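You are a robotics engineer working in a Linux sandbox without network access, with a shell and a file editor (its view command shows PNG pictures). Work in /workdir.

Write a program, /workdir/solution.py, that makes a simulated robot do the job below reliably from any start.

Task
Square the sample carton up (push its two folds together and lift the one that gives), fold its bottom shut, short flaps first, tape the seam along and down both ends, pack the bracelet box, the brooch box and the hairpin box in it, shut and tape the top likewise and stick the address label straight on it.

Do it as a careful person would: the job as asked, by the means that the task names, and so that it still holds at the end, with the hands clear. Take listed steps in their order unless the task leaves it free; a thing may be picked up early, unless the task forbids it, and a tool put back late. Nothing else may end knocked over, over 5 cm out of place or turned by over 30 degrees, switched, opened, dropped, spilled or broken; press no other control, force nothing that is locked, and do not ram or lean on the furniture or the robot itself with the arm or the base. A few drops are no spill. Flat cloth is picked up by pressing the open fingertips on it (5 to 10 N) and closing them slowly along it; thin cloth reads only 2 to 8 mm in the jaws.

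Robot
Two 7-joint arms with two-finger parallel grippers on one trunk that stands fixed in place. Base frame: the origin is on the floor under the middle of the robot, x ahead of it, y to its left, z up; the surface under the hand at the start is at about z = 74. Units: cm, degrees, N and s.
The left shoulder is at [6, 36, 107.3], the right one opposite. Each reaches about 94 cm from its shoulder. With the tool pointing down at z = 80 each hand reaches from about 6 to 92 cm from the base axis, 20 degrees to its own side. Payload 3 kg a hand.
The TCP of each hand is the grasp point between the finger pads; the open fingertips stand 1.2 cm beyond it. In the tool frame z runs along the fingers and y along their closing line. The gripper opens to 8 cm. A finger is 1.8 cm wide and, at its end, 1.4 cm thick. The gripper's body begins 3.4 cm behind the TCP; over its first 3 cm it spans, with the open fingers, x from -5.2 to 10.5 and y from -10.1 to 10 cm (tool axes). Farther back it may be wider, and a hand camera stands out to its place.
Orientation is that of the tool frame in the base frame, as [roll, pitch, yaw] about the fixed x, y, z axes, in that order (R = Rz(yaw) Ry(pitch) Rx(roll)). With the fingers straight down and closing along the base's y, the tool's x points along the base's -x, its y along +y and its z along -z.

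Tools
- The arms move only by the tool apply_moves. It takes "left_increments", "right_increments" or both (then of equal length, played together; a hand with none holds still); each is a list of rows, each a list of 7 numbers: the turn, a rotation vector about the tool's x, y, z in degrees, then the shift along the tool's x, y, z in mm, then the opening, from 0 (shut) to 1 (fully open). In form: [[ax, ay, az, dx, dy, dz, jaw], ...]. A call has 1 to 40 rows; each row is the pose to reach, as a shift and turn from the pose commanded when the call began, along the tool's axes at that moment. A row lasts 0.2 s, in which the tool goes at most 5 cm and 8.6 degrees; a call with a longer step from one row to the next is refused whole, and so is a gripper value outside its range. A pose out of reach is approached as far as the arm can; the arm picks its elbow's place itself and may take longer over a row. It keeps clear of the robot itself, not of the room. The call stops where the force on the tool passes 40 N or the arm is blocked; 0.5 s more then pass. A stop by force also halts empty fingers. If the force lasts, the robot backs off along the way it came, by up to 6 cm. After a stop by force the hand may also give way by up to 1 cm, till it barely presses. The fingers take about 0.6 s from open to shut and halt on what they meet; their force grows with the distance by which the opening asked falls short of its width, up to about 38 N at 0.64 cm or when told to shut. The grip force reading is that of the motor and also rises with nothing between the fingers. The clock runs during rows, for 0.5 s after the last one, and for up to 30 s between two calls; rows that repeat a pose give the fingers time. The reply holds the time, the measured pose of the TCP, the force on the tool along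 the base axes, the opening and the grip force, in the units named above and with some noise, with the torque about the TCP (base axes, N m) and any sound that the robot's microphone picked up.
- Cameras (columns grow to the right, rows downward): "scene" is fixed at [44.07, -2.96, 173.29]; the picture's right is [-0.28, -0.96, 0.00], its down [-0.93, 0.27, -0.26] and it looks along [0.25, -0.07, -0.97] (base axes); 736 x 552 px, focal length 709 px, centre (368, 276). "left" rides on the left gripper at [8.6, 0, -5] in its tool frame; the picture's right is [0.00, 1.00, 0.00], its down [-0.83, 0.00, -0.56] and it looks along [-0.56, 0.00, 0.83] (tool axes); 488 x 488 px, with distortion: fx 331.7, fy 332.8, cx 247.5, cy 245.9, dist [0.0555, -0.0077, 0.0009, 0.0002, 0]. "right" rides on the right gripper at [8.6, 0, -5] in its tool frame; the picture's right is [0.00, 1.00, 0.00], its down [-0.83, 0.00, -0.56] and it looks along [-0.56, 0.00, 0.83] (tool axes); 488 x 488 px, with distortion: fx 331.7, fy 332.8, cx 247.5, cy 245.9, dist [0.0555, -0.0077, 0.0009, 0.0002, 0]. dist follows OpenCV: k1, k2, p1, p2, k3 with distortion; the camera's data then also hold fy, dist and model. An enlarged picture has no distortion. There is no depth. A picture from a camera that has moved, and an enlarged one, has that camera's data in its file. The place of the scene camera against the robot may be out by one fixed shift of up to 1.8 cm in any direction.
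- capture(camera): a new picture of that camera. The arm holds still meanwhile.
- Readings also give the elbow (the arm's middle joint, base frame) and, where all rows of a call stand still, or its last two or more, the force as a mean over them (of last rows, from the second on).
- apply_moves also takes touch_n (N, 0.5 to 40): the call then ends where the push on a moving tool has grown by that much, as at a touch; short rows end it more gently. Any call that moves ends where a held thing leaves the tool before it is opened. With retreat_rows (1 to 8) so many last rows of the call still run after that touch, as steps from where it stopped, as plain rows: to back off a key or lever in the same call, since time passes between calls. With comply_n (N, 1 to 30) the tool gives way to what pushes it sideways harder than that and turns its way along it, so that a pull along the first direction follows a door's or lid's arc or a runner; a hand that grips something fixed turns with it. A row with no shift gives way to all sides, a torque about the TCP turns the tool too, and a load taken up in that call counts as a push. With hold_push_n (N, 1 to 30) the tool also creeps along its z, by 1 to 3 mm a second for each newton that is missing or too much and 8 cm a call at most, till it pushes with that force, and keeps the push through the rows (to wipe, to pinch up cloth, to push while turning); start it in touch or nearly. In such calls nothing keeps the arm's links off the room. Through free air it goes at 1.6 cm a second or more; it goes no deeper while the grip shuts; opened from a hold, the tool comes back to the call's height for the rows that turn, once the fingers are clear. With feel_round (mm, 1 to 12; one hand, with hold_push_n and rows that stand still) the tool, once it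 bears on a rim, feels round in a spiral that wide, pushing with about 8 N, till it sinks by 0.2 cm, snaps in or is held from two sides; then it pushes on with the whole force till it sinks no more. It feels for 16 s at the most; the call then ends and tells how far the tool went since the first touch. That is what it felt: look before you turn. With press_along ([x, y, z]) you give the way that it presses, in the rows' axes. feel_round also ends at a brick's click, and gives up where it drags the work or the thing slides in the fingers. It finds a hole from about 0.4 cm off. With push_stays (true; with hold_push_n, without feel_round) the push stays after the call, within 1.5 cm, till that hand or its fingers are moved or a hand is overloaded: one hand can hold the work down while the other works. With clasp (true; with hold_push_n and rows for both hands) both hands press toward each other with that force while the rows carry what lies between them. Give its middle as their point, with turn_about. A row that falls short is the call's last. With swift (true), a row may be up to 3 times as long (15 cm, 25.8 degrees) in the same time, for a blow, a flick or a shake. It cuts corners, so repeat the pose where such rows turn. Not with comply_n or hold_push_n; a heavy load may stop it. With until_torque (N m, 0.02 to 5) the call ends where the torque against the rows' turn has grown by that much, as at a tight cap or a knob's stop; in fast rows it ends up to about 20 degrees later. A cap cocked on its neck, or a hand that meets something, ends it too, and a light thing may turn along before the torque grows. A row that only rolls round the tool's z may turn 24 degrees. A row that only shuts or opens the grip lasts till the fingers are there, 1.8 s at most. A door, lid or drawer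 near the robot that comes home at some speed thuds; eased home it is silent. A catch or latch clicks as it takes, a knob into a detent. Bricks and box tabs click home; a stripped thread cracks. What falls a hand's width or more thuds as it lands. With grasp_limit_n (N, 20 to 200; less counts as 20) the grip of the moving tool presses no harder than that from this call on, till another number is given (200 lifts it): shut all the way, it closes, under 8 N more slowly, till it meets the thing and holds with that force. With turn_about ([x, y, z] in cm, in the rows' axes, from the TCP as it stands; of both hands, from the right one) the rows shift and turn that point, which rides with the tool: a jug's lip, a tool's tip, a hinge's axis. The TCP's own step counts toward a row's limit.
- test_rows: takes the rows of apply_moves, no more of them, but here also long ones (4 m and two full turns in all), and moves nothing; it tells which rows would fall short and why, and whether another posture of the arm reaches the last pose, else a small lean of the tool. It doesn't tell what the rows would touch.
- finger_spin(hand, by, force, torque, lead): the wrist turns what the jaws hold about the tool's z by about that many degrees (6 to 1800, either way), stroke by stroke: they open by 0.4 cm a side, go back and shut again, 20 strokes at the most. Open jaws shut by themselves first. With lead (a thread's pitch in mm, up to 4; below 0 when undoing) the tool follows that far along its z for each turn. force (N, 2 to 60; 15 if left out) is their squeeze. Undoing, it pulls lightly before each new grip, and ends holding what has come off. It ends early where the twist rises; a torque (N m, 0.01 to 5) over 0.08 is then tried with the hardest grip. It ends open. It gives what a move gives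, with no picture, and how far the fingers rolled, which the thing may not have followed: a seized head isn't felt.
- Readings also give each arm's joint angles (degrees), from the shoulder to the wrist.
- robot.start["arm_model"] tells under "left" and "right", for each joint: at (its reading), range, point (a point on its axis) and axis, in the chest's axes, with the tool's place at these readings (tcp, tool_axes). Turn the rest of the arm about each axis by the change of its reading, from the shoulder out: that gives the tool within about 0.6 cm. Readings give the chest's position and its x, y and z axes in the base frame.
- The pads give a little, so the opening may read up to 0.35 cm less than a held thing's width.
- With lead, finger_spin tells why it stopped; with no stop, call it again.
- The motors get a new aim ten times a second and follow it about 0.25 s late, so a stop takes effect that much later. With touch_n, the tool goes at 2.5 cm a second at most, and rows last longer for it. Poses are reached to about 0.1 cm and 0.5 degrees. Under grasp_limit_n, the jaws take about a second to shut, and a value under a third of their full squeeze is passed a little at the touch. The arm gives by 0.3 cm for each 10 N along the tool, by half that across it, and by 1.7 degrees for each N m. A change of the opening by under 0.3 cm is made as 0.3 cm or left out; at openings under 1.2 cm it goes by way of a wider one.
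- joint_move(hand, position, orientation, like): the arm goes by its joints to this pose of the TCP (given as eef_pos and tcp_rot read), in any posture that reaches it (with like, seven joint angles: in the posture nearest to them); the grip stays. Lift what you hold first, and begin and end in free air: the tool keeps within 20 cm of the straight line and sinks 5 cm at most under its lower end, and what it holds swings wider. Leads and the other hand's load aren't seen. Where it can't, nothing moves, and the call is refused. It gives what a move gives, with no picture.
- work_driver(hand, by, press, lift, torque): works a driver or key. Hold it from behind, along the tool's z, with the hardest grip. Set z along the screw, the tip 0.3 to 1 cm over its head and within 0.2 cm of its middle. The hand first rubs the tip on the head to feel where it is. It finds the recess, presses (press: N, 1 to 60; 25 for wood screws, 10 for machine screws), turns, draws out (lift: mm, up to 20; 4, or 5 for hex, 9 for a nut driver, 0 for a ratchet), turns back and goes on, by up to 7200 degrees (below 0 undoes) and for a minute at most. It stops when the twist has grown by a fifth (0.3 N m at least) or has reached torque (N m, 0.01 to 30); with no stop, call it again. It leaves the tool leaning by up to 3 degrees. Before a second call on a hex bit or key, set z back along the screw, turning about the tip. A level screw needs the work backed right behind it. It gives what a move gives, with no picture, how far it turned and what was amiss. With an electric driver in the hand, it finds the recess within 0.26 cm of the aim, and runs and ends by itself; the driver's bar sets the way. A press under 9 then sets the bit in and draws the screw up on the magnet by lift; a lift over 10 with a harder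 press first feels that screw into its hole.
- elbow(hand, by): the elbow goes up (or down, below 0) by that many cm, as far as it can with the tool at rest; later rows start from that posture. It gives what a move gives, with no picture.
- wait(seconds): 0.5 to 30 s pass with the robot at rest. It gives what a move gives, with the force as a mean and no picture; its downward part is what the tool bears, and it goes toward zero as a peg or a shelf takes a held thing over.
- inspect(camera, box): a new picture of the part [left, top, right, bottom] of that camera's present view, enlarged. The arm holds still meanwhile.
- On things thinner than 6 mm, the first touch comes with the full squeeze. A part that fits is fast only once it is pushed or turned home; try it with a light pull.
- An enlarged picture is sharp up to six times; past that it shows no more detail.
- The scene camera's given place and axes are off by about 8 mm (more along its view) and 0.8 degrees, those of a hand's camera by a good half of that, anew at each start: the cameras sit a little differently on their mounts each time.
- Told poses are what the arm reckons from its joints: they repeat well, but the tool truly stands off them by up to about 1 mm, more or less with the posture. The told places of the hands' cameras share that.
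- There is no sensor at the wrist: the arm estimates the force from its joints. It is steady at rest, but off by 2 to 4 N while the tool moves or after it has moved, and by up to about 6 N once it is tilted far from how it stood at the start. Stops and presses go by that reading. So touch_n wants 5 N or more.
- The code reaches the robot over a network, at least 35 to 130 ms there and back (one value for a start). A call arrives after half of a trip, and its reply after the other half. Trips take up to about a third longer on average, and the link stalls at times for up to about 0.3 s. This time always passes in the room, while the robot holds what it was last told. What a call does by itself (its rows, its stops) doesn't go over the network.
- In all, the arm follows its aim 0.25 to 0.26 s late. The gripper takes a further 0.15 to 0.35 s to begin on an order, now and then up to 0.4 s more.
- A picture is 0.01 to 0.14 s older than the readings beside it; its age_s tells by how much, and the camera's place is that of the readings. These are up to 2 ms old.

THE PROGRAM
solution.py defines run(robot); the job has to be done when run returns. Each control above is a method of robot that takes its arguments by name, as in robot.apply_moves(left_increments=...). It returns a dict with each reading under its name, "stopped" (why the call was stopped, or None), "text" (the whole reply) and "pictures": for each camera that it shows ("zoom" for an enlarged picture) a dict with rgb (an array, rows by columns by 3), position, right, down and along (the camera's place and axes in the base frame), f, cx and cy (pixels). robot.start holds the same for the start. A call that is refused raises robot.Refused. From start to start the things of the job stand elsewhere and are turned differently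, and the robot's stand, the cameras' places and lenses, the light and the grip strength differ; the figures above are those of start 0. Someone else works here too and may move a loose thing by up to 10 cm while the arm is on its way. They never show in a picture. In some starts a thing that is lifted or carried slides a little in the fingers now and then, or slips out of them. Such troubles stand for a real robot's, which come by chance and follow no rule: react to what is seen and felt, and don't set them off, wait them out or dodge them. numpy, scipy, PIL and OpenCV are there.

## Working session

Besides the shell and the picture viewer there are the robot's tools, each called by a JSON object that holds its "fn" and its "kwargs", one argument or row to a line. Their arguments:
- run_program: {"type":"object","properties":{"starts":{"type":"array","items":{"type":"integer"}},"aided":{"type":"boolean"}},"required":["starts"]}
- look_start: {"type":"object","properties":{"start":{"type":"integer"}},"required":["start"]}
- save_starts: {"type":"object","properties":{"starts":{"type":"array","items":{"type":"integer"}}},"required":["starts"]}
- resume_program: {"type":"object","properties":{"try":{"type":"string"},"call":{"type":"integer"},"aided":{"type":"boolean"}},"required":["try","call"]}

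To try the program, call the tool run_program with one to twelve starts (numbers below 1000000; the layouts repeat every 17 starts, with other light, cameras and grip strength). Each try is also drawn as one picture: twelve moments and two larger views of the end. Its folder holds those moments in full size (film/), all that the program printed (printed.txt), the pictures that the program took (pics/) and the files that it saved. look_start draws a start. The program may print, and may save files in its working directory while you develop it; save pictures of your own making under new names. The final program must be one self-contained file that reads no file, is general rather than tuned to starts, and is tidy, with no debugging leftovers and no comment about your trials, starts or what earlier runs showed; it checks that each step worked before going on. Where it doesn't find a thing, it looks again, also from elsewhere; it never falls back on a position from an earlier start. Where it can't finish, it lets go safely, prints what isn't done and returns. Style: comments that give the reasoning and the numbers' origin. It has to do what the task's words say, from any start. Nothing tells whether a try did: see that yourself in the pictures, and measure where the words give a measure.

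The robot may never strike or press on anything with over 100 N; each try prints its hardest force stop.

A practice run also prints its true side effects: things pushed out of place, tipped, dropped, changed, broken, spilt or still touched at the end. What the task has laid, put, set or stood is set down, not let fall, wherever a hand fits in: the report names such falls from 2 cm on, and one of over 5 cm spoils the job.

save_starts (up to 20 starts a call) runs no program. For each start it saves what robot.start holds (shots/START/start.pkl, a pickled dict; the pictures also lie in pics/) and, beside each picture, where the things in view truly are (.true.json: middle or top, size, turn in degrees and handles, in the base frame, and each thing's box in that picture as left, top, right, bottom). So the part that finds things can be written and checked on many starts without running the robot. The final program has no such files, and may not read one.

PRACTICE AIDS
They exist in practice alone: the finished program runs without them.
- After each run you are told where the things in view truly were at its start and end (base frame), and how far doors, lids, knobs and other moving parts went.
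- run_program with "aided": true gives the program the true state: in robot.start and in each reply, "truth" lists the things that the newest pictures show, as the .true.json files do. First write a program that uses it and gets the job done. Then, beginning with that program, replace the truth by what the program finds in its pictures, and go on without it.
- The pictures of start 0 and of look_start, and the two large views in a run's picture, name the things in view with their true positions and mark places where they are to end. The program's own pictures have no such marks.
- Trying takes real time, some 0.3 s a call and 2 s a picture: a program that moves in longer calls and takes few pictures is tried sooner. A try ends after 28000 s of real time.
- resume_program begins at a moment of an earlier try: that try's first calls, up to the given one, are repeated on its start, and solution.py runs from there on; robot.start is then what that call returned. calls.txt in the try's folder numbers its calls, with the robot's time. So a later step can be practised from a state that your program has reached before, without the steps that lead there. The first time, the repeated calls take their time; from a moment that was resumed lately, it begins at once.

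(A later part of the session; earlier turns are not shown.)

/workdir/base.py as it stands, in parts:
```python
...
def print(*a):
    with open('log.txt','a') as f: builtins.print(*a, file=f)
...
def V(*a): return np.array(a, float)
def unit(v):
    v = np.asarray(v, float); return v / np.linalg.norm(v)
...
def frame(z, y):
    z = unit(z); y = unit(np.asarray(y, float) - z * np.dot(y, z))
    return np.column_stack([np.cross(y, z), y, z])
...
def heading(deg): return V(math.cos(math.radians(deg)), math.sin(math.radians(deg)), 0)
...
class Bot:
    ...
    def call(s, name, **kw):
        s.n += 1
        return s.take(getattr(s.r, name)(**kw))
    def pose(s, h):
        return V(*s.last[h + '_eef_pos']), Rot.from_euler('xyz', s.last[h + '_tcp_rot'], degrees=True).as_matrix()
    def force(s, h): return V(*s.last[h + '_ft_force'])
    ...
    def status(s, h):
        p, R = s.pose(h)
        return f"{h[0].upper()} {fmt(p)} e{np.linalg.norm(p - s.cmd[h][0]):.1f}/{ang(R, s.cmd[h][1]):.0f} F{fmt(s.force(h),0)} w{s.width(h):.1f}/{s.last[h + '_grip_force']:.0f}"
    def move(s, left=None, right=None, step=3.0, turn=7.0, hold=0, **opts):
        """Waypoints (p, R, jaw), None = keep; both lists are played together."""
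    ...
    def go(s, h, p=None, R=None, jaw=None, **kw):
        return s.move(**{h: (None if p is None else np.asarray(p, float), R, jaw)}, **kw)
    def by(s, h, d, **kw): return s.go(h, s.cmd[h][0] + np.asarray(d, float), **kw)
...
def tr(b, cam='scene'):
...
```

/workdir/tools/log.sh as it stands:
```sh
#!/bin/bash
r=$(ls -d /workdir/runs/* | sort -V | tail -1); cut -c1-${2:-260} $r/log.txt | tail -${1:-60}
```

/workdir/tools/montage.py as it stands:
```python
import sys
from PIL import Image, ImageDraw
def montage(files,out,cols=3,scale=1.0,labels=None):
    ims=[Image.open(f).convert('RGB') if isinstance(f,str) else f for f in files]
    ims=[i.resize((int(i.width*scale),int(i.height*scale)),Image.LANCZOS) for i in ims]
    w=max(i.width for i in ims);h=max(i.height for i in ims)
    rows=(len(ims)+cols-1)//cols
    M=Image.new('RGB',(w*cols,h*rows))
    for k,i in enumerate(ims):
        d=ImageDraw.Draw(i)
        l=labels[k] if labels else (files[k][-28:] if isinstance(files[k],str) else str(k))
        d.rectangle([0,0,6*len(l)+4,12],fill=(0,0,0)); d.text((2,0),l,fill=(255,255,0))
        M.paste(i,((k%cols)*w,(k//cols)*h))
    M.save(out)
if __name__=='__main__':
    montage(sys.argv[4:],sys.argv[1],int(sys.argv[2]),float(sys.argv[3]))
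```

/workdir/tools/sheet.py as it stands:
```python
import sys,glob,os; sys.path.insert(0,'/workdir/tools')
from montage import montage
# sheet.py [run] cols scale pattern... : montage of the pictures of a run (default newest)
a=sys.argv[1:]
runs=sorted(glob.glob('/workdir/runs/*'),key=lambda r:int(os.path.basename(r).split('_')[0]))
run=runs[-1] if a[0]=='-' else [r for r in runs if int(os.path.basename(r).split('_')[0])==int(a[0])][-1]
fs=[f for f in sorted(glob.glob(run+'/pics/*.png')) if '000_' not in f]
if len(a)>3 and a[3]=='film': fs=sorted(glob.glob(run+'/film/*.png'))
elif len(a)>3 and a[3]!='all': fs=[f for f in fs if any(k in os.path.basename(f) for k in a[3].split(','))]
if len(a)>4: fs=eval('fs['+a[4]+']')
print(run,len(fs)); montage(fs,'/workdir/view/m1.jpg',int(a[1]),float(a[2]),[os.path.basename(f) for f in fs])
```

{"fn": "resume_program", "kwargs": {
  "try": "007_start4",
  "call": 9,
  "aided": true
}}

```text
start 4: the program ran to its end; ended at 42 s after 17 calls; force stops 1, the hardest at 42 N; side effects: sample carton left is still touched; picture: runs/008_start4/film.png
truly, at the start (base frame, cm): sample carton middle [66.5, -14.0, 74.2], turned -93.0 degrees; bracelet box middle [68.0, 6.8, 75.6], turned 150.0 degrees; sample carton inside top [62.3, -13.8, 81.8], turned -93.0 degrees; brooch box middle [51.8, 11.8, 75.8], turned -61.0 degrees; hairpin box middle [51.0, 26.4, 75.5], turned 151.0 degrees; address label middle [78.5, 17.6, 81.5], turned -98.0 degrees; sample carton back bottom flap middle [57.1, -28.5, 75.1], turned to 0.0 degrees (shut 90.0, open 0.0); sample carton front bottom flap middle [57.9, -13.5, 74.2], turned to 0.0 degrees (shut 90.0, open 0.0); sample carton left bottom flap middle [58.5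, -10.1, 74.8], turned to 0.0 degrees (shut 90.0, open 0.0); sample carton back wall middle [65.7, -29.0, 75.1], turned to 178.0 degrees (shut 90.0, open 0.0); sample carton left wall middle [66.7, -10.5, 74.8], turned to 2.0 degrees (shut 90.0, open 0.0); sample carton back top flap middle [74.3, -29.5, 75.1], turned to 0.0 degrees (shut 90.0, open 0.0); label feeder middle [81.0, 17.2, 77.7], turned -98.0 degrees; sample carton front top flap middle [75.2, -14.5, 74.2], turned to 0.0 degrees (shut 90.0, open 0.0); sample carton left top flap middle [75.0, -11.0, 74.8], turned to 0.0 degrees (shut 90.0, open 0.0); blue tape gun middle [68.7, -51.2, 76.9], turned 13.0 degrees
truly, at the end (base frame, cm): sample carton middle [47.2, -13.2, 74.2], turned -93.0 degrees; bracelet box middle [68.0, 6.8, 75.6], turned 150.0 degrees; sample carton inside top [43.0, -13.0, 81.8], turned -93.0 degrees; brooch box middle [51.8, 11.8, 75.8], turned -61.0 degrees; hairpin box middle [51.0, 26.4, 75.5], turned 151.0 degrees; address label middle [78.5, 17.6, 81.5], turned -98.0 degrees; sample carton left wall middle [47.4, -9.7, 74.8], turned to 2.0 degrees (shut 90.0, open 0.0); sample carton left bottom flap middle [39.2, -9.2, 74.8], turned to 0.1 degrees (shut 90.0, open 0.0); sample carton left top flap middle [55.7, -10.2, 74.8], turned to 0.1 degrees (shut 90.0, open 0.0); sample carton back wall middle [46.3, -28.2, 75.1], turned to 178.0 degrees (shut 90.0, open 0.0); sample carton front bottom flap middle [38.6, -12.7, 74.2], turned to 0.0 degrees (shut 90.0, open 0.0); sample carton front top flap middle [55.8, -13.8, 74.2], turned to 0.0 degrees (shut 90.0, open 0.0); sample carton back top flap middle [54.9, -28.7, 75.1], turned to 0.4 degrees (shut 90.0, open 0.0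); sample carton back bottom flap middle [37.7, -27.7, 75.1], turned to 0.4 degrees (shut 90.0, open 0.0); blue tape gun middle [68.7, -51.2, 76.9], turned 13.0 degrees; label feeder middle [81.0, 17.2, 77.7], turned -98.0 degrees
truly, parts that move: sample carton back bottom flap turns from 90 (shut) to 0 (open) degrees: 0 at the start, 0 to 0.4 on the way, 0.4 at the end; sample carton front bottom flap turns from 90 (shut) to 0 (open) degrees: 0 at the start, 0 to 0 on the way, 0 at the end; sample carton left bottom flap turns from 90 (shut) to 0 (open) degrees: 0 at the start, 0 to 0.1 on the way, 0.1 at the end; sample carton back wall turns from 90 (shut) to 0 (open) degrees: 178 at the start, 178 to 178 on the way, 178 at the end; sample carton left wall turns from 90 (shut) to 0 (open) degrees: 2 at the start, 2 to 2 on the way, 2 at the end; sample carton back top flap turns from 90 (shut) to 0 (open) degrees: 0 at the start, 0 to 0.4 on the way, 0.4 at the end; sample carton front top flap turns from 90 (shut) to 0 (open) degrees: 0 at the start, 0 to 0 on the way, 0 at the end; sample carton left top flap turns from 90 (shut) to 0 (open) degrees: 0 at the start, 0 to 0.1 on the way, 0.1 at the end
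```

```bash
cd /workdir; tools/log.sh; python3 tools/sheet.py - 4 0.6 all
```

```text
   T C[46.8, -16.3, 74.2] y-93.0 t0 in[42.6, -16.1, 81.8] -93.0 bb=0 bt=0 bw=178 fb=0 ft=0 lb=0 lt=0 lw=2
#2 t20.8 L [47.5 -1.3 86.0] e0.0/0 F[-1 1 1] w4.7/0 R [45.4 -44.3 86.0] e0.1/1 F[-1 -0 -1] w4.7/0 
#3 t22.1 L [47.4 -3.8 75.7] e0.0/0 F[-0 -0 3] w4.7/0 R [45.4 -44.3 75.4] e0.1/1 F[0 1 0] w4.7/0 
#4 t24.8 R [45.5 -42.0 75.4] e0.7/1 F[1 0 -1] w4.7/0 row 10 (right hand): the force on the tool changed by as much as was asked; the
   T C[46.9, -14.9, 74.2] y-93.0 t0 in[42.7, -14.7, 81.8] -93.0 bb=0 bt=0 bw=178 fb=0 ft=0 lb=0 lt=0 lw=2
#5 t25.9 R [45.5 -41.9 75.4] e0.1/0 F[0 -2 -0] w4.7/0 
L [47.5 -3.6 75.9] e0.3/0 F[1 2 5] w4.7/0
   T C[46.9, -14.9, 74.2] y-93.0 t0 in[42.7, -14.7, 81.8] -93.0 bb=0 bt=0 bw=178 fb=0 ft=0 lb=0 lt=0 lw=2
#6 t27.1 R [45.5 -41.8 75.4] e0.2/0 F[2 -4 -1] w4.7/0 
L [47.5 -3.5 75.9] e0.4/0 F[1 4 5] w4.7/0
   T C[46.9, -14.8, 74.2] y-93.0 t0 in[42.7, -14.6, 81.8] -93.0 bb=0 bt=0 bw=178 fb=0 ft=0 lb=0 lt=0 lw=2
#7 t28.2 R [45.6 -41.6 75.4] e0.3/0 F[1 -6 -1] w4.7/0 
L [47.6 -3.4 75.9] e0.5/0 F[0 5 6] w4.7/0
   T C[47.0, -14.7, 74.2] y-93.0 t0 in[42.8, -14.5, 81.9] -93.0 bb=0 bt=0 bw=178 fb=0 ft=0 lb=0 lt=0 lw=2
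#8 t29.8 R [45.6 -41.5 76.5] e0.3/0 F[1 -5 -2] w4.7/0 
L [47.6 -3.4 75.9] e0.5/0 F[0 6 6] w4.7/0
   T C[47.0, -14.7, 74.5] y-93.0 t2 in[42.8, -14.2, 82.2] -93.0 bb=0 bt=0 bw=178 fb=0 ft=0 lb=0 lt=0 lw=2
#9 t31.3 R [45.6 -41.5 77.4] e0.3/0 F[-0 -7 -2] w4.7/0 
L [47.6 -3.3 75.9] e0.5/0 F[0 8 6] w4.7/0
   T C[47.0, -14.6, 74.8] y-93.0 t3 in[42.8, -14.0, 82.4] -93.0 bb=0 bt=0 bw=178 fb=0 ft=0 lb=0 lt=0 lw=2
#10 t32.9 R [45.5 -41.3 78.4] e0.4/0 F[0 -9 -2] w4.7/0 
L [47.6 -3.3 75.9] e0.6/0 F[1 11 7] w4.7/1
   T C[47.0, -14.5, 75.1] y-93.0 t5 in[42.8, -13.7, 82.7] -93.0 bb=0 bt=0 bw=178 fb=0 ft=0 lb=0 lt=0 lw=2
#11 t34.8 R [45.6 -40.9 80.4] e0.6/0 F[-1 -16 -0] w4.7/0 
L [47.7 -3.1 75.9] e0.8/0 F[-0 14 8] w4.7/0
   T C[47.0, -14.3, 75.7] y-93.0 t8 in[42.9, -13.0, 83.3] -93.0 bb=0 bt=0 bw=178 fb=0 ft=0 lb=0 lt=0 lw=2
#12 t37.0 R [45.7 -40.0 82.8] e0.9/1 F[-0 -24 4] w4.7/0 
L [47.8 -2.7 76.0] e1.2/1 F[-0 21 10] w4.7/0
   T C[47.1, -13.8, 76.4] y-94.0 t11 in[43.0, -12.0, 83.9] -94.0 bb=0 bt=0 bw=178 fb=0 ft=0 lb=0 lt=0 lw=2
#13 t38.9 R [45.8 -38.9 84.9] e2.1/1 F[2 -0 -2] w4.7/0 row 7 (right hand): the force on the tool passed its limit at 42 N (the reading
L [47.8 -2.2 76.1] e1.7/1 F[-1 2 7] w4.7/0
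   T C[47.2, -13.2, 74.2] y-93.0 t0 in[43.0, -13.0, 81.8] -93.0 bb=0 bt=0 bw=178 fb=0 ft=0 lb=0 lt=0 lw=2
#14 t42.2 R [46.0 -33.8 87.6] e0.1/0 F[0 -0 -1] w4.7/0 
L [47.8 -2.2 76.1] e1.7/1 F[-0 2 6] w4.7/0
   T C[47.2, -13.2, 74.2] y-93.0 t0 in[43.0, -13.0, 81.8] -93.0 bb=0 bt=0 bw=178 fb=0 ft=0 lb=0 lt=0 lw=2
   T C[47.2, -13.2, 74.2] y-93.0 t0 in[43.0, -13.0, 81.8] -93.0 bb=0 bt=0 bw=178 fb=0 ft=0 lb=0 lt=0 lw=2
/workdir/runs/008_start4 4
```

```bash
cd /workdir
cat > solution.py <<'E'
import sys; sys.path.insert(0,'/workdir')
from base import *
def run(robot):
    b = Bot(robot); b.verbose=False
    tr(b)
    def lean(d,a): return unit(d*math.sin(math.radians(a))-Z*math.cos(math.radians(a)))
    for name,(al,zl,ar,zr) in dict(A=(0,1.25,0,1.3),B=(0,1.25,0,2.0),C=(4,1.3,8,1.7),D=(-8,1.35,-8,1.5)).items():
        c=b.truth['sample carton']; h=heading(c['yaw']); cc=V(*c['centre']); cc[2]=74; e=np.cross(Z,h)
        L=cc-11*h; Hh=cc+26*h
        Rl=frame(lean(h,al), -e); Rr=frame(lean(-h,ar), e)
        b.move(left=(L-2*h+5*Z,Rl,0.6), right=(Hh+2*h+5*Z,Rr,0.6))
        b.move(left=(L-1.5*h+zl*Z,Rl), right=(Hh+1.5*h+zr*Z,Rr),step=1)
        print(name,b.status('left'),b.status('right'))
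        for i in range(6):
            d=0.7 if i==0 else 0.25
            b.move(left=(b.cmd['left'][0]+d*h,),right=(b.cmd['right'][0]-d*h,),step=0.3,hold=2)
            print(b.status('left'),b.status('right'), b.truth['left wall']['now'],b.truth['sample carton']['tilt'])
            if abs(b.force('right')@h)>16 or b.truth['left wall']['now']>5: break
        for i in range(3):
            b.by('right',0.8*Z-0.05*h,step=0.3,hold=2)
            print(' up',b.status('left'),b.status('right'), b.truth['left wall']['now'],b.truth['sample carton']['tilt'])
        if b.truth['left wall']['now']>5: break
        b.by('right',-2.4*Z,step=0.5)
        b.move(left=(b.cmd['left'][0]-2*h,),right=(b.cmd['right'][0]+2*h,),step=0.5)
    tr(b)
E
```

```text
(no output)
```

{"fn": "resume_program", "kwargs": {
  "try": "007_start4",
  "call": 9,
  "aided": true
}}

```text
start 4: the program ran to its end; ended at 47 s after 22 calls; force stops 0; side effects: sample carton is still touched; sample carton right is still touched; sample carton back is still touched; sample carton left is still touched; picture: runs/009_start4/film.png
truly, at the start (base frame, cm): sample carton middle [66.5, -14.0, 74.2], turned -93.0 degrees; bracelet box middle [68.0, 6.8, 75.6], turned 150.0 degrees; sample carton inside top [62.3, -13.8, 81.8], turned -93.0 degrees; brooch box middle [51.8, 11.8, 75.8], turned -61.0 degrees; hairpin box middle [51.0, 26.4, 75.5], turned 151.0 degrees; address label middle [78.5, 17.6, 81.5], turned -98.0 degrees; sample carton back bottom flap middle [57.1, -28.5, 75.1], turned to 0.0 degrees (shut 90.0, open 0.0); sample carton front bottom flap middle [57.9, -13.5, 74.2], turned to 0.0 degrees (shut 90.0, open 0.0); sample carton left bottom flap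 middle [58.5, -10.1, 74.8], turned to 0.0 degrees (shut 90.0, open 0.0); sample carton back wall middle [65.7, -29.0, 75.1], turned to 178.0 degrees (shut 90.0, open 0.0); sample carton left wall middle [66.7, -10.5, 74.8], turned to 2.0 degrees (shut 90.0, open 0.0); sample carton back top flap middle [74.3, -29.5, 75.1], turned to 0.0 degrees (shut 90.0, open 0.0); label feeder middle [81.0, 17.2, 77.7], turned -98.0 degrees; sample carton front top flap middle [75.2, -14.5, 74.2], turned to 0.0 degrees (shut 90.0, open 0.0); sample carton left top flap middle [75.0, -11.0, 74.8], turned to 0.0 degrees (shut 90.0, open 0.0); blue tape gun middle [68.7, -51.2, 76.9], turned 13.0 degrees
truly, at the end (base frame, cm): bracelet box middle [68.0, 6.8, 75.6], turned 150.0 degrees; sample carton inside top [42.6, -16.1, 81.8], turned -93.0 degrees; brooch box middle [51.8, 11.8, 75.8], turned -61.0 degrees; hairpin box middle [51.0, 26.4, 75.5], turned 151.0 degrees; address label middle [78.5, 17.6, 81.5], turned -98.0 degrees; sample carton left wall middle [47.0, -12.6, 76.1], turned to 11.5 degrees (shut 90.0, open 0.0); sample carton left top flap middle [55.3, -13.1, 76.1], turned to 0.0 degrees (shut 90.0, open 0.0); sample carton left bottom flap middle [38.8, -12.2, 76.1], turned to 0.0 degrees (shut 90.0, open 0.0); sample carton back wall middle [46.0, -31.0, 77.6], turned to 168.5 degrees (shut 90.0, open 0.0); sample carton back top flap middle [54.6, -31.5, 77.6], turned to 0.0 degrees (shut 90.0, open 0.0); sample carton front top flap middle [55.4, -16.8, 74.2], turned to 0.0 degrees (shut 90.0, open 0.0); sample carton front bottom flap middle [38.2, -15.8, 74.2], turned to 0.0 degrees (shut 90.0, open 0.0); sample carton back bottom flap middle [37.4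, -30.5, 77.6], turned to 0.0 degrees (shut 90.0, open 0.0); blue tape gun middle [68.7, -51.2, 76.9], turned 13.0 degrees; label feeder middle [81.0, 17.2, 77.7], turned -98.0 degrees
truly, parts that move: sample carton back bottom flap turns from 90 (shut) to 0 (open) degrees: 0 at the start, 0 to 0 on the way, 0 at the end; sample carton front bottom flap turns from 90 (shut) to 0 (open) degrees: 0 at the start, 0 to 0 on the way, 0 at the end; sample carton left bottom flap turns from 90 (shut) to 0 (open) degrees: 0 at the start, 0 to 0 on the way, 0 at the end; sample carton back wall turns from 90 (shut) to 0 (open) degrees: 178 at the start, 168.5 to 178 on the way, 168.5 at the end; sample carton left wall turns from 90 (shut) to 0 (open) degrees: 2 at the start, 2 to 11.5 on the way, 11.5 at the end; sample carton back top flap turns from 90 (shut) to 0 (open) degrees: 0 at the start, 0 to 0 on the way, 0 at the end; sample carton front top flap turns from 90 (shut) to 0 (open) degrees: 0 at the start, 0 to 0 on the way, 0 at the end; sample carton left top flap turns from 90 (shut) to 0 (open) degrees: 0 at the start, 0 to 0 on the way, 0 at the end
```

```bash
cd /workdir; tools/log.sh
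```

```text
   T C[46.8, -16.3, 74.2] y-93.0 t0 in[42.6, -16.1, 81.8] -93.0 bb=0 bt=0 bw=178 fb=0 ft=0 lb=0 lt=0 lw=2
A L [47.4 -3.9 75.3] e0.1/0 F[0 -0 2] w4.7/0 R [45.4 -43.8 75.3] e0.1/0 F[-0 1 -1] w4.7/0
L [47.4 -4.5 75.3] e0.1/0 F[1 3 0] w4.7/0 R [45.4 -43.2 75.3] e0.1/0 F[0 -2 -1] w4.7/0 2.0 0
L [47.5 -4.5 75.3] e0.3/0 F[1 10 2] w4.7/0 R [45.5 -43.1 75.3] e0.3/0 F[-1 -9 1] w4.7/0 2.0 0
L [47.5 -4.5 75.2] e0.6/0 F[2 14 2] w4.7/0 R [45.5 -43.1 75.3] e0.5/0 F[0 -14 2] w4.7/0 2.0 0
L [47.5 -4.5 75.2] e0.8/1 F[3 20 3] w4.7/0 R [45.5 -43.1 75.3] e0.8/0 F[-1 -21 1] w4.7/0 2.0 0
 up L [47.6 -4.4 75.2] e0.9/1 F[2 21 4] w4.7/0 R [45.4 -43.0 76.1] e0.8/1 F[-1 -21 -1] w4.7/0 2.0 1
 up L [47.6 -4.4 75.2] e0.9/1 F[2 21 4] w4.7/0 R [45.5 -43.0 76.9] e0.8/1 F[-1 -20 -0] w4.7/0 2.1 2
 up L [47.6 -4.4 75.2] e0.9/1 F[2 22 3] w4.7/0 R [45.4 -42.9 77.7] e0.7/1 F[-1 -20 -0] w4.7/0 2.1 4
B L [47.5 -3.9 75.3] e0.1/0 F[-1 1 -0] w4.7/0 R [45.4 -43.8 76.0] e0.1/0 F[1 -0 1] w4.7/0
L [47.4 -4.5 75.3] e0.1/0 F[0 2 1] w4.7/0 R [45.5 -43.1 76.0] e0.1/0 F[0 -1 0] w4.7/0 2.0 0
L [47.4 -4.5 75.3] e0.3/0 F[0 10 3] w4.7/0 R [45.5 -43.1 76.0] e0.3/0 F[-1 -8 -1] w4.7/0 2.0 0
L [47.5 -4.5 75.3] e0.6/0 F[0 15 4] w4.7/0 R [45.5 -43.1 76.0] e0.5/0 F[-1 -14 -1] w4.7/1 2.0 0
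L [47.5 -4.5 75.2] e0.8/1 F[2 21 6] w4.7/0 R [45.4 -43.1 76.0] e0.7/1 F[-1 -20 -0] w4.7/0 2.1 0
 up L [47.5 -4.4 75.2] e0.9/1 F[2 22 6] w4.7/0 R [45.5 -43.0 76.8] e0.7/1 F[-1 -20 -0] w4.7/0 5.3 0
 up L [47.5 -4.4 75.2] e0.8/1 F[2 22 6] w4.7/0 R [45.5 -42.9 77.7] e0.7/1 F[-1 -20 0] w4.7/0 8.4 0
 up L [47.5 -4.5 75.2] e0.8/0 F[2 21 6] w4.7/0 R [45.5 -42.8 78.4] e0.7/1 F[0 -21 1] w4.7/0 11.5 0
   T C[46.8, -16.3, 74.2] y-93.0 t0 in[42.6, -16.1, 81.8] -93.0 bb=0 bt=0 bw=168 fb=0 ft=0 lb=0 lt=0 lw=12
```

```bash
cd /workdir
cat > solution.py <<'E'
import sys; sys.path.insert(0,'/workdir')
from base import *
def run(robot):
    b = Bot(robot); b.verbose=False
    tr(b)
    def lean(d,a): return unit(d*math.sin(math.radians(a))-Z*math.cos(math.radians(a)))
    c=b.truth['sample carton']; h=heading(c['yaw']); cc=V(*c['centre']); cc[2]=74; e=np.cross(Z,h)
    L=cc-11*h; Hh=cc+26*h
    Rl=frame(-Z, e); Rr=frame(-Z, e)
    def st(tag):
        print(tag,b.status('left'),b.status('right'), b.truth['left wall']['now'],b.truth['sample carton']['tilt'])
    b.move(left=(L-2*h+5*Z,Rl,0.6), right=(Hh+2*h+5*Z,Rr,0.6))
    b.move(left=(L-1.5*h+1.25*Z,Rl), right=(Hh+1.5*h+2*Z,Rr),step=1)
    b.move(left=(L+0*h+1.25*Z,Rl), right=(Hh-0*h+2*Z,Rr),step=0.3,hold=2); st('sq')
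    def arc(th,sq): 
        t=math.radians(th); return cc+11*h+0.36*Z+15*(math.cos(t)*h+math.sin(t)*Z)+(0.8-sq)*h+1.12*Z
    for th,sq in ((6,.8),(12,.8),(18,.3),(25,0),(35,-0.3),(45,-0.3)):
        b.go('right',arc(th,sq),step=0.4,hold=2); st(th)
    b.by('right',3*h,step=0.3,hold=3); st('release')
    b.call('wait',seconds=3); st('3s')
    b.call('wait',seconds=10); st('13s'); tr(b)
E
```

```text
(no output)
```

{"fn": "resume_program", "kwargs": {
  "try": "007_start4",
  "call": 9,
  "aided": true
}}

```text
start 4: the program ran to its end; ended at 54 s after 14 calls; force stops 0; side effects: none; picture: runs/010_start4/film.png
truly, at the start (base frame, cm): sample carton middle [66.5, -14.0, 74.2], turned -93.0 degrees; bracelet box middle [68.0, 6.8, 75.6], turned 150.0 degrees; sample carton inside top [62.3, -13.8, 81.8], turned -93.0 degrees; brooch box middle [51.8, 11.8, 75.8], turned -61.0 degrees; hairpin box middle [51.0, 26.4, 75.5], turned 151.0 degrees; address label middle [78.5, 17.6, 81.5], turned -98.0 degrees; sample carton back bottom flap middle [57.1, -28.5, 75.1], turned to 0.0 degrees (shut 90.0, open 0.0); sample carton front bottom flap middle [57.9, -13.5, 74.2], turned to 0.0 degrees (shut 90.0, open 0.0); sample carton left bottom flap middle [58.5, -10.1, 74.8], turned to 0.0 degrees (shut 90.0, open 0.0); sample carton back wall middle [65.7, -29.0, 75.1], turned to 178.0 degrees (shut 90.0, open 0.0); sample carton left wall middle [66.7, -10.5, 74.8], turned to 2.0 degrees (shut 90.0, open 0.0); sample carton back top flap middle [74.3, -29.5, 75.1], turned to 0.0 degrees (shut 90.0, open 0.0); label feeder middle [81.0, 17.2, 77.7], turned -98.0 degrees; sample carton front top flap middle [75.2, -14.5, 74.2],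 turned to 0.0 degrees (shut 90.0, open 0.0); sample carton left top flap middle [75.0, -11.0, 74.8], turned to 0.0 degrees (shut 90.0, open 0.0); blue tape gun middle [68.7, -51.2, 76.9], turned 13.0 degrees
truly, at the end (base frame, cm): bracelet box middle [68.0, 6.8, 75.6], turned 150.0 degrees; sample carton inside top [42.5, -17.2, 81.8], turned -93.0 degrees; brooch box middle [51.8, 11.8, 75.8], turned -61.0 degrees; hairpin box middle [51.0, 26.4, 75.5], turned 151.0 degrees; address label middle [78.5, 17.6, 81.5], turned -98.0 degrees; sample carton left wall middle [46.9, -13.7, 76.0], turned to 11.3 degrees (shut 90.0, open 0.0); sample carton left top flap middle [55.1, -14.1, 76.0], turned to 0.0 degrees (shut 90.0, open 0.0); sample carton left bottom flap middle [38.6, -13.3, 76.0], turned to 0.0 degrees (shut 90.0, open 0.0); sample carton back wall middle [45.9, -32.1, 77.5], turned to 168.7 degrees (shut 90.0, open 0.0); sample carton front top flap middle [55.3, -17.8, 74.2], turned to 0.0 degrees (shut 90.0, open 0.0); sample carton front bottom flap middle [38.0, -17.0, 74.2], turned to 0.0 degrees (shut 90.0, open 0.0); sample carton back top flap middle [54.5, -32.5, 77.5], turned to 0.0 degrees (shut 90.0, open 0.0); sample carton back bottom flap middle [37.3, -31.6, 77.5], turned to 0.0 degrees (shut 90.0, open 0.0); blue tape gun middle [68.7, -51.2, 76.9], turned 13.0 degrees; label feeder middle [81.0, 17.2, 77.7], turned -98.0 degrees
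truly, parts that move: sample carton back bottom flap turns from 90 (shut) to 0 (open) degrees: 0 at the start, 0 to 0 on the way, 0 at the end; sample carton front bottom flap turns from 90 (shut) to 0 (open) degrees: 0 at the start, 0 to 0 on the way, 0 at the end; sample carton left bottom flap turns from 90 (shut) to 0 (open) degrees: 0 at the start, 0 to 0 on the way, 0 at the end; sample carton back wall turns from 90 (shut) to 0 (open) degrees: 178 at the start, 134 to 178 on the way, 168.7 at the end; sample carton left wall turns from 90 (shut) to 0 (open) degrees: 2 at the start, 2 to 46 on the way, 11.3 at the end; sample carton back top flap turns from 90 (shut) to 0 (open) degrees: 0 at the start, 0 to 0 on the way, 0 at the end; sample carton front top flap turns from 90 (shut) to 0 (open) degrees: 0 at the start, 0 to 0 on the way, 0 at the end; sample carton left top flap turns from 90 (shut) to 0 (open) degrees: 0 at the start, 0 to 0 on the way, 0 at the end
```

```bash
cd /workdir; tools/log.sh
```

```text
   T C[46.8, -16.3, 74.2] y-93.0 t0 in[42.6, -16.1, 81.8] -93.0 bb=0 bt=0 bw=178 fb=0 ft=0 lb=0 lt=0 lw=2
sq L [47.5 -4.4 75.2] e0.9/1 F[1 23 6] w4.7/0 R [45.5 -43.0 76.0] e0.8/1 F[-1 -21 0] w4.7/0 2.1 0
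6 L [47.6 -4.4 75.2] e0.9/1 F[0 22 6] w4.7/0 R [45.5 -43.0 77.1] e0.8/1 F[-1 -23 1] w4.7/0 6.3 0
12 L [47.6 -4.4 75.2] e0.9/1 F[0 23 6] w4.7/0 R [45.5 -42.7 78.7] e0.8/1 F[-1 -22 2] w4.7/0 12.4 0
18 L [47.5 -4.6 75.2] e0.8/1 F[0 17 4] w4.7/0 R [45.5 -42.5 80.2] e0.5/1 F[-1 -16 2] w4.7/0 18.6 0
25 L [47.5 -4.8 75.2] e0.6/1 F[-0 13 2] w4.7/0 R [45.6 -42.0 82.0] e0.4/0 F[-1 -12 2] w4.7/0 25.4 0
35 L [47.4 -4.8 75.2] e0.5/0 F[-0 11 1] w4.7/0 R [45.6 -40.9 84.2] e0.3/0 F[-1 -8 2] w4.7/0 35.5 0
45 L [47.4 -4.9 75.2] e0.5/0 F[0 11 1] w4.7/0 R [45.8 -39.2 86.3] e0.3/0 F[-0 -8 4] w4.7/0 46.0 0
release L [47.3 -5.3 75.3] e0.1/0 F[1 1 -0] w4.7/0 R [45.5 -42.0 86.1] e0.1/0 F[-0 2 -0] w4.7/0 11.3 0
3s L [47.3 -5.3 75.3] e0.1/0 F[1 1 -0] w4.7/0 R [45.5 -42.0 86.1] e0.1/0 F[-0 2 -0] w4.7/0 11.3 0
13s L [47.3 -5.3 75.3] e0.1/0 F[1 1 -0] w4.7/0 R [45.5 -42.0 86.1] e0.1/0 F[-0 2 -0] w4.7/0 11.3 0
   T C[46.7, -17.4, 74.2] y-93.0 t0 in[42.5, -17.2, 81.8] -93.0 bb=0 bt=0 bw=169 fb=0 ft=0 lb=0 lt=0 lw=11
```

```bash
cd /workdir; cat > solution.py <<'E'
import sys; sys.path.insert(0,'/workdir')
from base import *
def run(robot):
    b = Bot(robot); b.verbose=False
    tr(b)
    def lean(d,a): return unit(d*math.sin(math.radians(a))-Z*math.cos(math.radians(a)))
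    c=b.truth['sample carton']; h=heading(c['yaw']); cc=V(*c['centre']); cc[2]=74; e=np.cross(Z,h)
    L=cc-11*h; Hh=cc+26*h
    Rl=frame(-Z, e); Rr=frame(-Z, e)
    def st(tag):
        print(tag,b.n,b.status('left'),b.status('right'), b.truth['left wall']['now'],b.truth['sample carton']['tilt'],b.last['stopped'] or '')
    b.move(left=(L-2*h+5*Z,Rl,0.6), right=(Hh+2*h+5*Z,Rr,0.6))
    b.move(left=(L-1.5*h+1.25*Z,Rl), right=(Hh+1.5*h+2*Z,Rr),step=1)
    b.move(left=(L+0*h+1.25*Z,Rl), right=(Hh-0*h+2*Z,Rr),step=0.3,hold=2); st('sq')
    def arc(th,sq,dz=1.12): 
        t=math.radians(th); return cc+11*h+0.36*Z+15*(math.cos(t)*h+math.sin(t)*Z)+(0.8-sq+0.36*math.sin(t))*h+dz*Z
    def left(th,sq,al):
        R=frame(lean(h,al),e); a=math.radians(al)
        return (L-(0.36*math.sin(math.radians(th))+0.8*math.cos(a)+0.9*math.sin(a)-sq)*h+(0.05+1.2*math.cos(a)+0.6*math.sin(a))*Z,R)
    for th,sq,al,dz in ((6,.8,0,1.12),(14,.8,0,1.1),(22,.4,0,1.0),(35,0.25,5,0.7),(45,0.25,12,0.5),(55,0.25,20,0.3),(68,0.25,21,0.3)):
        b.move(right=(arc(th,sq,dz),),left=left(th,sq,al),step=0.5,turn=2,hold=2); st(th)
    b.by('right',3*h,step=0.3,hold=3); st('release')
    b.by('right',6*h+3*Z,step=1,hold=3); st('release')
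    b.by('left',-3*h+12*Z); tr(b)
E
```

```text
(no output)
```

{"fn": "resume_program", "kwargs": {
  "try": "007_start4",
  "call": 9,
  "aided": true
}}

```text
start 4: the program ran to its end; ended at 46 s after 15 calls; force stops 0; side effects: none; picture: runs/011_start4/film.png
truly, at the start (base frame, cm): sample carton middle [66.5, -14.0, 74.2], turned -93.0 degrees; bracelet box middle [68.0, 6.8, 75.6], turned 150.0 degrees; sample carton inside top [62.3, -13.8, 81.8], turned -93.0 degrees; brooch box middle [51.8, 11.8, 75.8], turned -61.0 degrees; hairpin box middle [51.0, 26.4, 75.5], turned 151.0 degrees; address label middle [78.5, 17.6, 81.5], turned -98.0 degrees; sample carton back bottom flap middle [57.1, -28.5, 75.1], turned to 0.0 degrees (shut 90.0, open 0.0); sample carton front bottom flap middle [57.9, -13.5, 74.2], turned to 0.0 degrees (shut 90.0, open 0.0); sample carton left bottom flap middle [58.5, -10.1, 74.8], turned to 0.0 degrees (shut 90.0, open 0.0); sample carton back wall middle [65.7, -29.0, 75.1], turned to 178.0 degrees (shut 90.0, open 0.0); sample carton left wall middle [66.7, -10.5, 74.8], turned to 2.0 degrees (shut 90.0, open 0.0); sample carton back top flap middle [74.3, -29.5, 75.1], turned to 0.0 degrees (shut 90.0, open 0.0); label feeder middle [81.0, 17.2, 77.7], turned -98.0 degrees; sample carton front top flap middle [75.2, -14.5, 74.2], turned to 0.0 degrees (shut 90.0, open 0.0); sample carton left top flap middle [75.0, -11.0, 74.8], turned to 0.0 degrees (shut 90.0, open 0.0); blue tape gun middle [68.7, -51.2, 76.9], turned 13.0 degrees
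truly, at the end (base frame, cm): bracelet box middle [68.0, 6.8, 75.6], turned 150.0 degrees; sample carton inside top [42.5, -16.5, 81.8], turned -94.0 degrees; brooch box middle [51.8, 11.8, 75.8], turned -61.0 degrees; hairpin box middle [51.0, 26.4, 75.5], turned 151.0 degrees; address label middle [78.5, 17.6, 81.5], turned -98.0 degrees; sample carton left wall middle [46.9, -12.7, 77.1], turned to 20.0 degrees (shut 90.0, open 0.0); sample carton back wall middle [45.8, -30.8, 79.7], turned to 160.0 degrees (shut 90.0, open 0.0); sample carton left bottom flap middle [38.7, -12.2, 77.1], turned to 0.0 degrees (shut 90.0, open 0.0); sample carton left top flap middle [55.1, -13.2, 77.1], turned to 0.0 degrees (shut 90.0, open 0.0); sample carton back top flap middle [54.4, -31.3, 79.7], turned to 0.0 degrees (shut 90.0, open 0.0); sample carton back bottom flap middle [37.2, -30.3, 79.7], turned to 0.0 degrees (shut 90.0, open 0.0); sample carton front bottom flap middle [38.0, -16.2, 74.2], turned to 0.1 degrees (shut 90.0, open 0.0); sample carton front top flap middle [55.3, -17.3, 74.2], turned to 0.4 degrees (shut 90.0, open 0.0); blue tape gun middle [68.7, -51.2, 76.9], turned 13.0 degrees; label feeder middle [81.0, 17.2, 77.7], turned -98.0 degrees
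truly, parts that move: sample carton back bottom flap turns from 90 (shut) to 0 (open) degrees: 0 at the start, 0 to 0 on the way, 0 at the end; sample carton front bottom flap turns from 90 (shut) to 0 (open) degrees: 0 at the start, 0 to 0.1 on the way, 0.1 at the end; sample carton left bottom flap turns from 90 (shut) to 0 (open) degrees: 0 at the start, 0 to 0 on the way, 0 at the end; sample carton back wall turns from 90 (shut) to 0 (open) degrees: 178 at the start, 112.1 to 178 on the way, 160 at the end; sample carton left wall turns from 90 (shut) to 0 (open) degrees: 2 at the start, 2 to 67.9 on the way, 20 at the end; sample carton back top flap turns from 90 (shut) to 0 (open) degrees: 0 at the start, 0 to 0 on the way, 0 at the end; sample carton front top flap turns from 90 (shut) to 0 (open) degrees: 0 at the start, 0 to 0.4 on the way, 0.4 at the end; sample carton left top flap turns from 90 (shut) to 0 (open) degrees: 0 at the start, 0 to 0 on the way, 0 at the end
```

```bash
cd /workdir; tools/log.sh; cat runs/011*/calls.txt | tail -3
```

```text
   T C[46.8, -16.3, 74.2] y-93.0 t0 in[42.6, -16.1, 81.8] -93.0 bb=0 bt=0 bw=178 fb=0 ft=0 lb=0 lt=0 lw=2
sq 4 L [47.5 -4.5 75.2] e0.9/1 F[1 22 6] w4.7/0 R [45.5 -43.1 76.0] e0.8/1 F[-1 -21 0] w4.7/0 2.1 0 
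6 5 L [47.5 -4.4 75.2] e0.9/1 F[1 22 6] w4.7/0 R [45.5 -43.0 77.1] e0.7/1 F[-0 -21 -1] w4.7/0 6.3 0 
14 6 L [47.6 -4.4 75.2] e0.8/1 F[1 23 6] w4.7/0 R [45.5 -42.6 79.2] e0.7/1 F[-0 -20 0] w4.7/1 14.4 0 
22 7 L [47.5 -4.4 75.2] e0.4/0 F[2 10 2] w4.7/0 R [45.6 -42.0 81.0] e0.4/1 F[1 -10 0] w4.7/0 21.8 0 
35 8 L [47.4 -4.2 75.3] e0.3/1 F[0 9 1] w4.7/0 R [45.6 -40.6 83.7] e0.3/0 F[-1 -7 2] w4.7/0 33.3 0 
45 9 L [47.5 -4.0 75.4] e0.3/0 F[-1 10 4] w4.7/0 R [45.8 -39.0 85.7] e0.4/0 F[-1 -10 4] w4.7/0 43.4 1 
55 10 L [47.5 -3.9 75.4] e0.3/0 F[-1 13 1] w4.7/1 R [45.9 -37.1 87.4] e0.6/0 F[-0 -12 11] w4.7/0 53.8 1 
68 11 L [47.5 -3.8 75.5] e0.4/0 F[-0 10 2] w4.7/0 R [46.1 -34.0 89.2] e0.7/0 F[-2 -10 17] w4.7/0 67.9 2 
release 12 L [47.4 -4.2 75.5] e0.1/0 F[-1 3 1] w4.7/0 R [45.8 -36.9 88.5] e0.1/0 F[0 1 -1] w4.7/0 55.0 0 
release 13 L [47.4 -4.2 75.5] e0.1/0 F[-0 2 2] w4.7/0 R [45.5 -42.8 91.6] e0.1/0 F[1 2 -1] w4.7/0 20.0 0 
   T C[46.7, -16.7, 74.2] y-94.0 t0 in[42.5, -16.5, 81.8] -94.0 bb=0 bt=0 bw=160 fb=0 ft=0 lb=0 lt=0 lw=20
22 44.1 s apply_moves
23 45.6 s apply_moves
24 45.7 s capture
```

```bash
cd /workdir
sed -n 18,22p runs/011*/calls.txt
cat > solution.py <<'E'
import sys; sys.path.insert(0,'/workdir')
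from base import *
def run(robot):
    b = Bot(robot); b.verbose=False
    tr(b)
    c=b.truth.get('sample carton'); h=heading(-93.5); e=np.cross(Z,h)
    def st(tag):
        print(tag,b.n,b.status('right'), b.truth['left wall']['now'],b.truth['left wall']['centre'],b.last['stopped'] or '')
    st(0)
    p0=b.pose('right')[0]+V(0,0.35,-0.55); b.cmd['right']=(b.pose('right')[0]+V(0,0.35,-0.55),b.cmd['right'][1])
    b.by('left',-6*h+1*Z,step=0.4); st('left off'); b.by('left',-8*h+15*Z)
    t0=math.radians(68)
    for th in (75,82,90,100,110,120,130):
        t=math.radians(th)
        b.go('right',p0+15*((math.cos(t)-math.cos(t0))*h+(math.sin(t)-math.sin(t0))*Z),step=0.5,hold=2); st(th)
        if b.last['stopped']: break
    tr(b)
    for th in (115,100,85,70,55):
        t=math.radians(th)
        b.go('right',p0+15*((math.cos(t)-math.cos(t0))*h+(math.sin(t)-math.sin(t0))*Z)+0.45*Z+0.5*h,step=0.5,hold=2); st(th)
    b.by('right',6*h+3*Z,step=0.5,hold=3); st('release'); tr(b)
E
```

```text
18 34.0 s apply_moves
19 36.0 s apply_moves
20 38.4 s apply_moves
21 41.5 s apply_moves
22 44.1 s apply_moves
```

{"fn": "resume_program", "kwargs": {
  "try": "011_start4",
  "call": 20,
  "aided": true
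}}

```text
start 4: the program ran to its end; ended at 75 s after 18 calls; force stops 0; side effects: none; picture: runs/012_start4/film.png
truly, at the start (base frame, cm): sample carton middle [66.5, -14.0, 74.2], turned -93.0 degrees; bracelet box middle [68.0, 6.8, 75.6], turned 150.0 degrees; sample carton inside top [62.3, -13.8, 81.8], turned -93.0 degrees; brooch box middle [51.8, 11.8, 75.8], turned -61.0 degrees; hairpin box middle [51.0, 26.4, 75.5], turned 151.0 degrees; address label middle [78.5, 17.6, 81.5], turned -98.0 degrees; sample carton back bottom flap middle [57.1, -28.5, 75.1], turned to 0.0 degrees (shut 90.0, open 0.0); sample carton front bottom flap middle [57.9, -13.5, 74.2], turned to 0.0 degrees (shut 90.0, open 0.0); sample carton left bottom flap middle [58.5, -10.1, 74.8], turned to 0.0 degrees (shut 90.0, open 0.0); sample carton back wall middle [65.7, -29.0, 75.1], turned to 178.0 degrees (shut 90.0, open 0.0); sample carton left wall middle [66.7, -10.5, 74.8], turned to 2.0 degrees (shut 90.0, open 0.0); sample carton back top flap middle [74.3, -29.5, 75.1], turned to 0.0 degrees (shut 90.0, open 0.0); label feeder middle [81.0, 17.2, 77.7], turned -98.0 degrees; sample carton front top flap middle [75.2, -14.5, 74.2], turned to 0.0 degrees (shut 90.0, open 0.0); sample carton left top flap middle [75.0, -11.0, 74.8], turned to 0.0 degrees (shut 90.0, open 0.0); blue tape gun middle [68.7, -51.2, 76.9], turned 13.0 degrees
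truly, at the end (base frame, cm): bracelet box middle [68.0, 6.8, 75.6], turned 150.0 degrees; sample carton inside top [42.7, -12.2, 81.8], turned -94.0 degrees; brooch box middle [53.2, 13.3, 75.8], turned -64.0 degrees; hairpin box middle [51.0, 26.4, 75.5], turned 151.0 degrees; address label middle [78.5, 17.6, 81.5], turned -98.0 degrees; sample carton right wall middle [45.6, -30.6, 76.8], turned to 20.1 degrees (shut 90.0, open 0.0); sample carton back wall middle [45.9, -26.5, 79.7], turned to 159.9 degrees (shut 90.0, open 0.0); sample carton right top flap middle [53.8, -31.2, 76.8], turned to -0.0 degrees (shut 90.0, open 0.0); sample carton right bottom flap middle [37.3, -29.9, 76.8], turned to -0.0 degrees (shut 90.0, open 0.0); sample carton back top flap middle [54.5, -27.2, 79.7], turned to 0.0 degrees (shut 90.0, open 0.0); sample carton back bottom flap middle [37.3, -25.9, 79.7], turned to 0.0 degrees (shut 90.0, open 0.0); sample carton left wall middle [47.2, -8.5, 77.1], turned to 20.1 degrees (shut 90.0, open 0.0); sample carton left bottom flap middle [39.0, -7.9, 77.1], turned to 0.0 degrees (shut 90.0, open 0.0); sample carton left top flap middle [55.4, -9.1, 77.1], turned to 0.0 degrees (shut 90.0, open 0.0); sample carton front bottom flap middle [38.3, -11.9, 74.2], turned to 0.3 degrees (shut 90.0, open 0.0); sample carton front top flap middle [55.5, -13.2, 74.2], turned to 0.6 degrees (shut 90.0, open 0.0)
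truly, parts that move: sample carton back bottom flap turns from 90 (shut) to 0 (open) degrees: 0 at the start, 0 to 0 on the way, 0 at the end; sample carton front bottom flap turns from 90 (shut) to 0 (open) degrees: 0 at the start, 0 to 0.3 on the way, 0.3 at the end; sample carton left bottom flap turns from 90 (shut) to 0 (open) degrees: 0 at the start, 0 to 0 on the way, 0 at the end; sample carton back wall turns from 90 (shut) to 0 (open) degrees: 178 at the start, 112.1 to 178 on the way, 159.9 at the end; sample carton left wall turns from 90 (shut) to 0 (open) degrees: 2 at the start, 2 to 67.9 on the way, 20.1 at the end; sample carton back top flap turns from 90 (shut) to 0 (open) degrees: 0 at the start, 0 to 0 on the way, 0 at the end; sample carton front top flap turns from 90 (shut) to 0 (open) degrees: 0 at the start, 0 to 0.6 on the way, 0.6 at the end; sample carton left top flap turns from 90 (shut) to 0 (open) degrees: 0 at the start, 0 to 0 on the way, 0 at the end
```

```bash
cd /workdir; tools/log.sh;  python3 tools/sheet.py - 3 0.6 all
```

```text
   T C[46.9, -16.1, 74.5] y-93.0 t2 in[42.6, -16.1, 82.2] -93.0 bb=0 bt=0 bw=112 fb=0 ft=0 lb=0 lt=0 lw=68 rt=-0
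0 1 R [46.1 -34.0 89.2] e0.0/0 F[-2 -10 17] w4.7/0 67.9 [47.3, -8.0, 81.9] 
left off 2 R [46.0 -33.8 88.5] e0.3/0 F[-0 0 0] w4.7/0 20.1 [47.2, -8.5, 77.1] 
75 4 R [46.1 -32.1 89.1] e0.3/0 F[1 2 -1] w4.7/0 20.1 [47.2, -8.5, 77.1] 
82 5 R [46.2 -30.3 89.5] e0.3/0 F[0 1 0] w4.7/0 20.1 [47.2, -8.5, 77.1] 
90 6 R [46.3 -28.2 89.6] e0.3/0 F[-1 1 -0] w4.7/0 20.1 [47.2, -8.5, 77.1] 
100 7 R [46.5 -25.6 89.3] e0.3/0 F[-1 0 0] w4.7/0 20.1 [47.2, -8.5, 77.1] 
110 8 R [46.6 -23.1 88.6] e0.3/0 F[-0 1 -0] w4.7/0 20.1 [47.2, -8.5, 77.1] 
120 9 R [46.8 -20.7 87.5] e0.4/0 F[0 -1 0] w4.7/0 20.1 [47.2, -8.5, 77.1] 
130 10 R [46.9 -18.6 86.0] e0.3/0 F[0 0 -0] w4.7/0 20.1 [47.2, -8.5, 77.1] 
   T C[46.9, -12.5, 74.2] y-94.0 t0 in[42.7, -12.2, 81.8] -94.0 bb=0 bt=0 bw=160 fb=0 ft=1 lb=0 lt=0 lw=20
115 12 R [46.7 -22.3 88.6] e0.3/0 F[-0 0 -2] w4.7/0 20.1 [47.2, -8.5, 77.1] 
100 13 R [46.5 -26.1 89.8] e0.3/0 F[1 1 -0] w4.7/0 20.1 [47.2, -8.5, 77.1] 
85 14 R [46.2 -29.9 90.0] e0.3/0 F[0 1 -1] w4.7/0 20.1 [47.2, -8.5, 77.1] 
70 15 R [45.9 -33.8 89.2] e0.3/0 F[0 1 1] w4.7/0 20.1 [47.2, -8.5, 77.1] 
55 16 R [45.8 -37.2 87.4] e0.2/0 F[0 2 0] w4.7/0 20.1 [47.2, -8.5, 77.1] 
release 17 R [45.4 -43.2 90.4] e0.2/0 F[-0 1 -1] w4.7/0 20.1 [47.2, -8.5, 77.1] 
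   T C[46.9, -12.5, 74.2] y-94.0 t0 in[42.7, -12.2, 81.8] -94.0 bb=0 bt=0 bw=160 fb=0 ft=1 lb=0 lt=0 lw=20
/workdir/runs/012_start4 3
```

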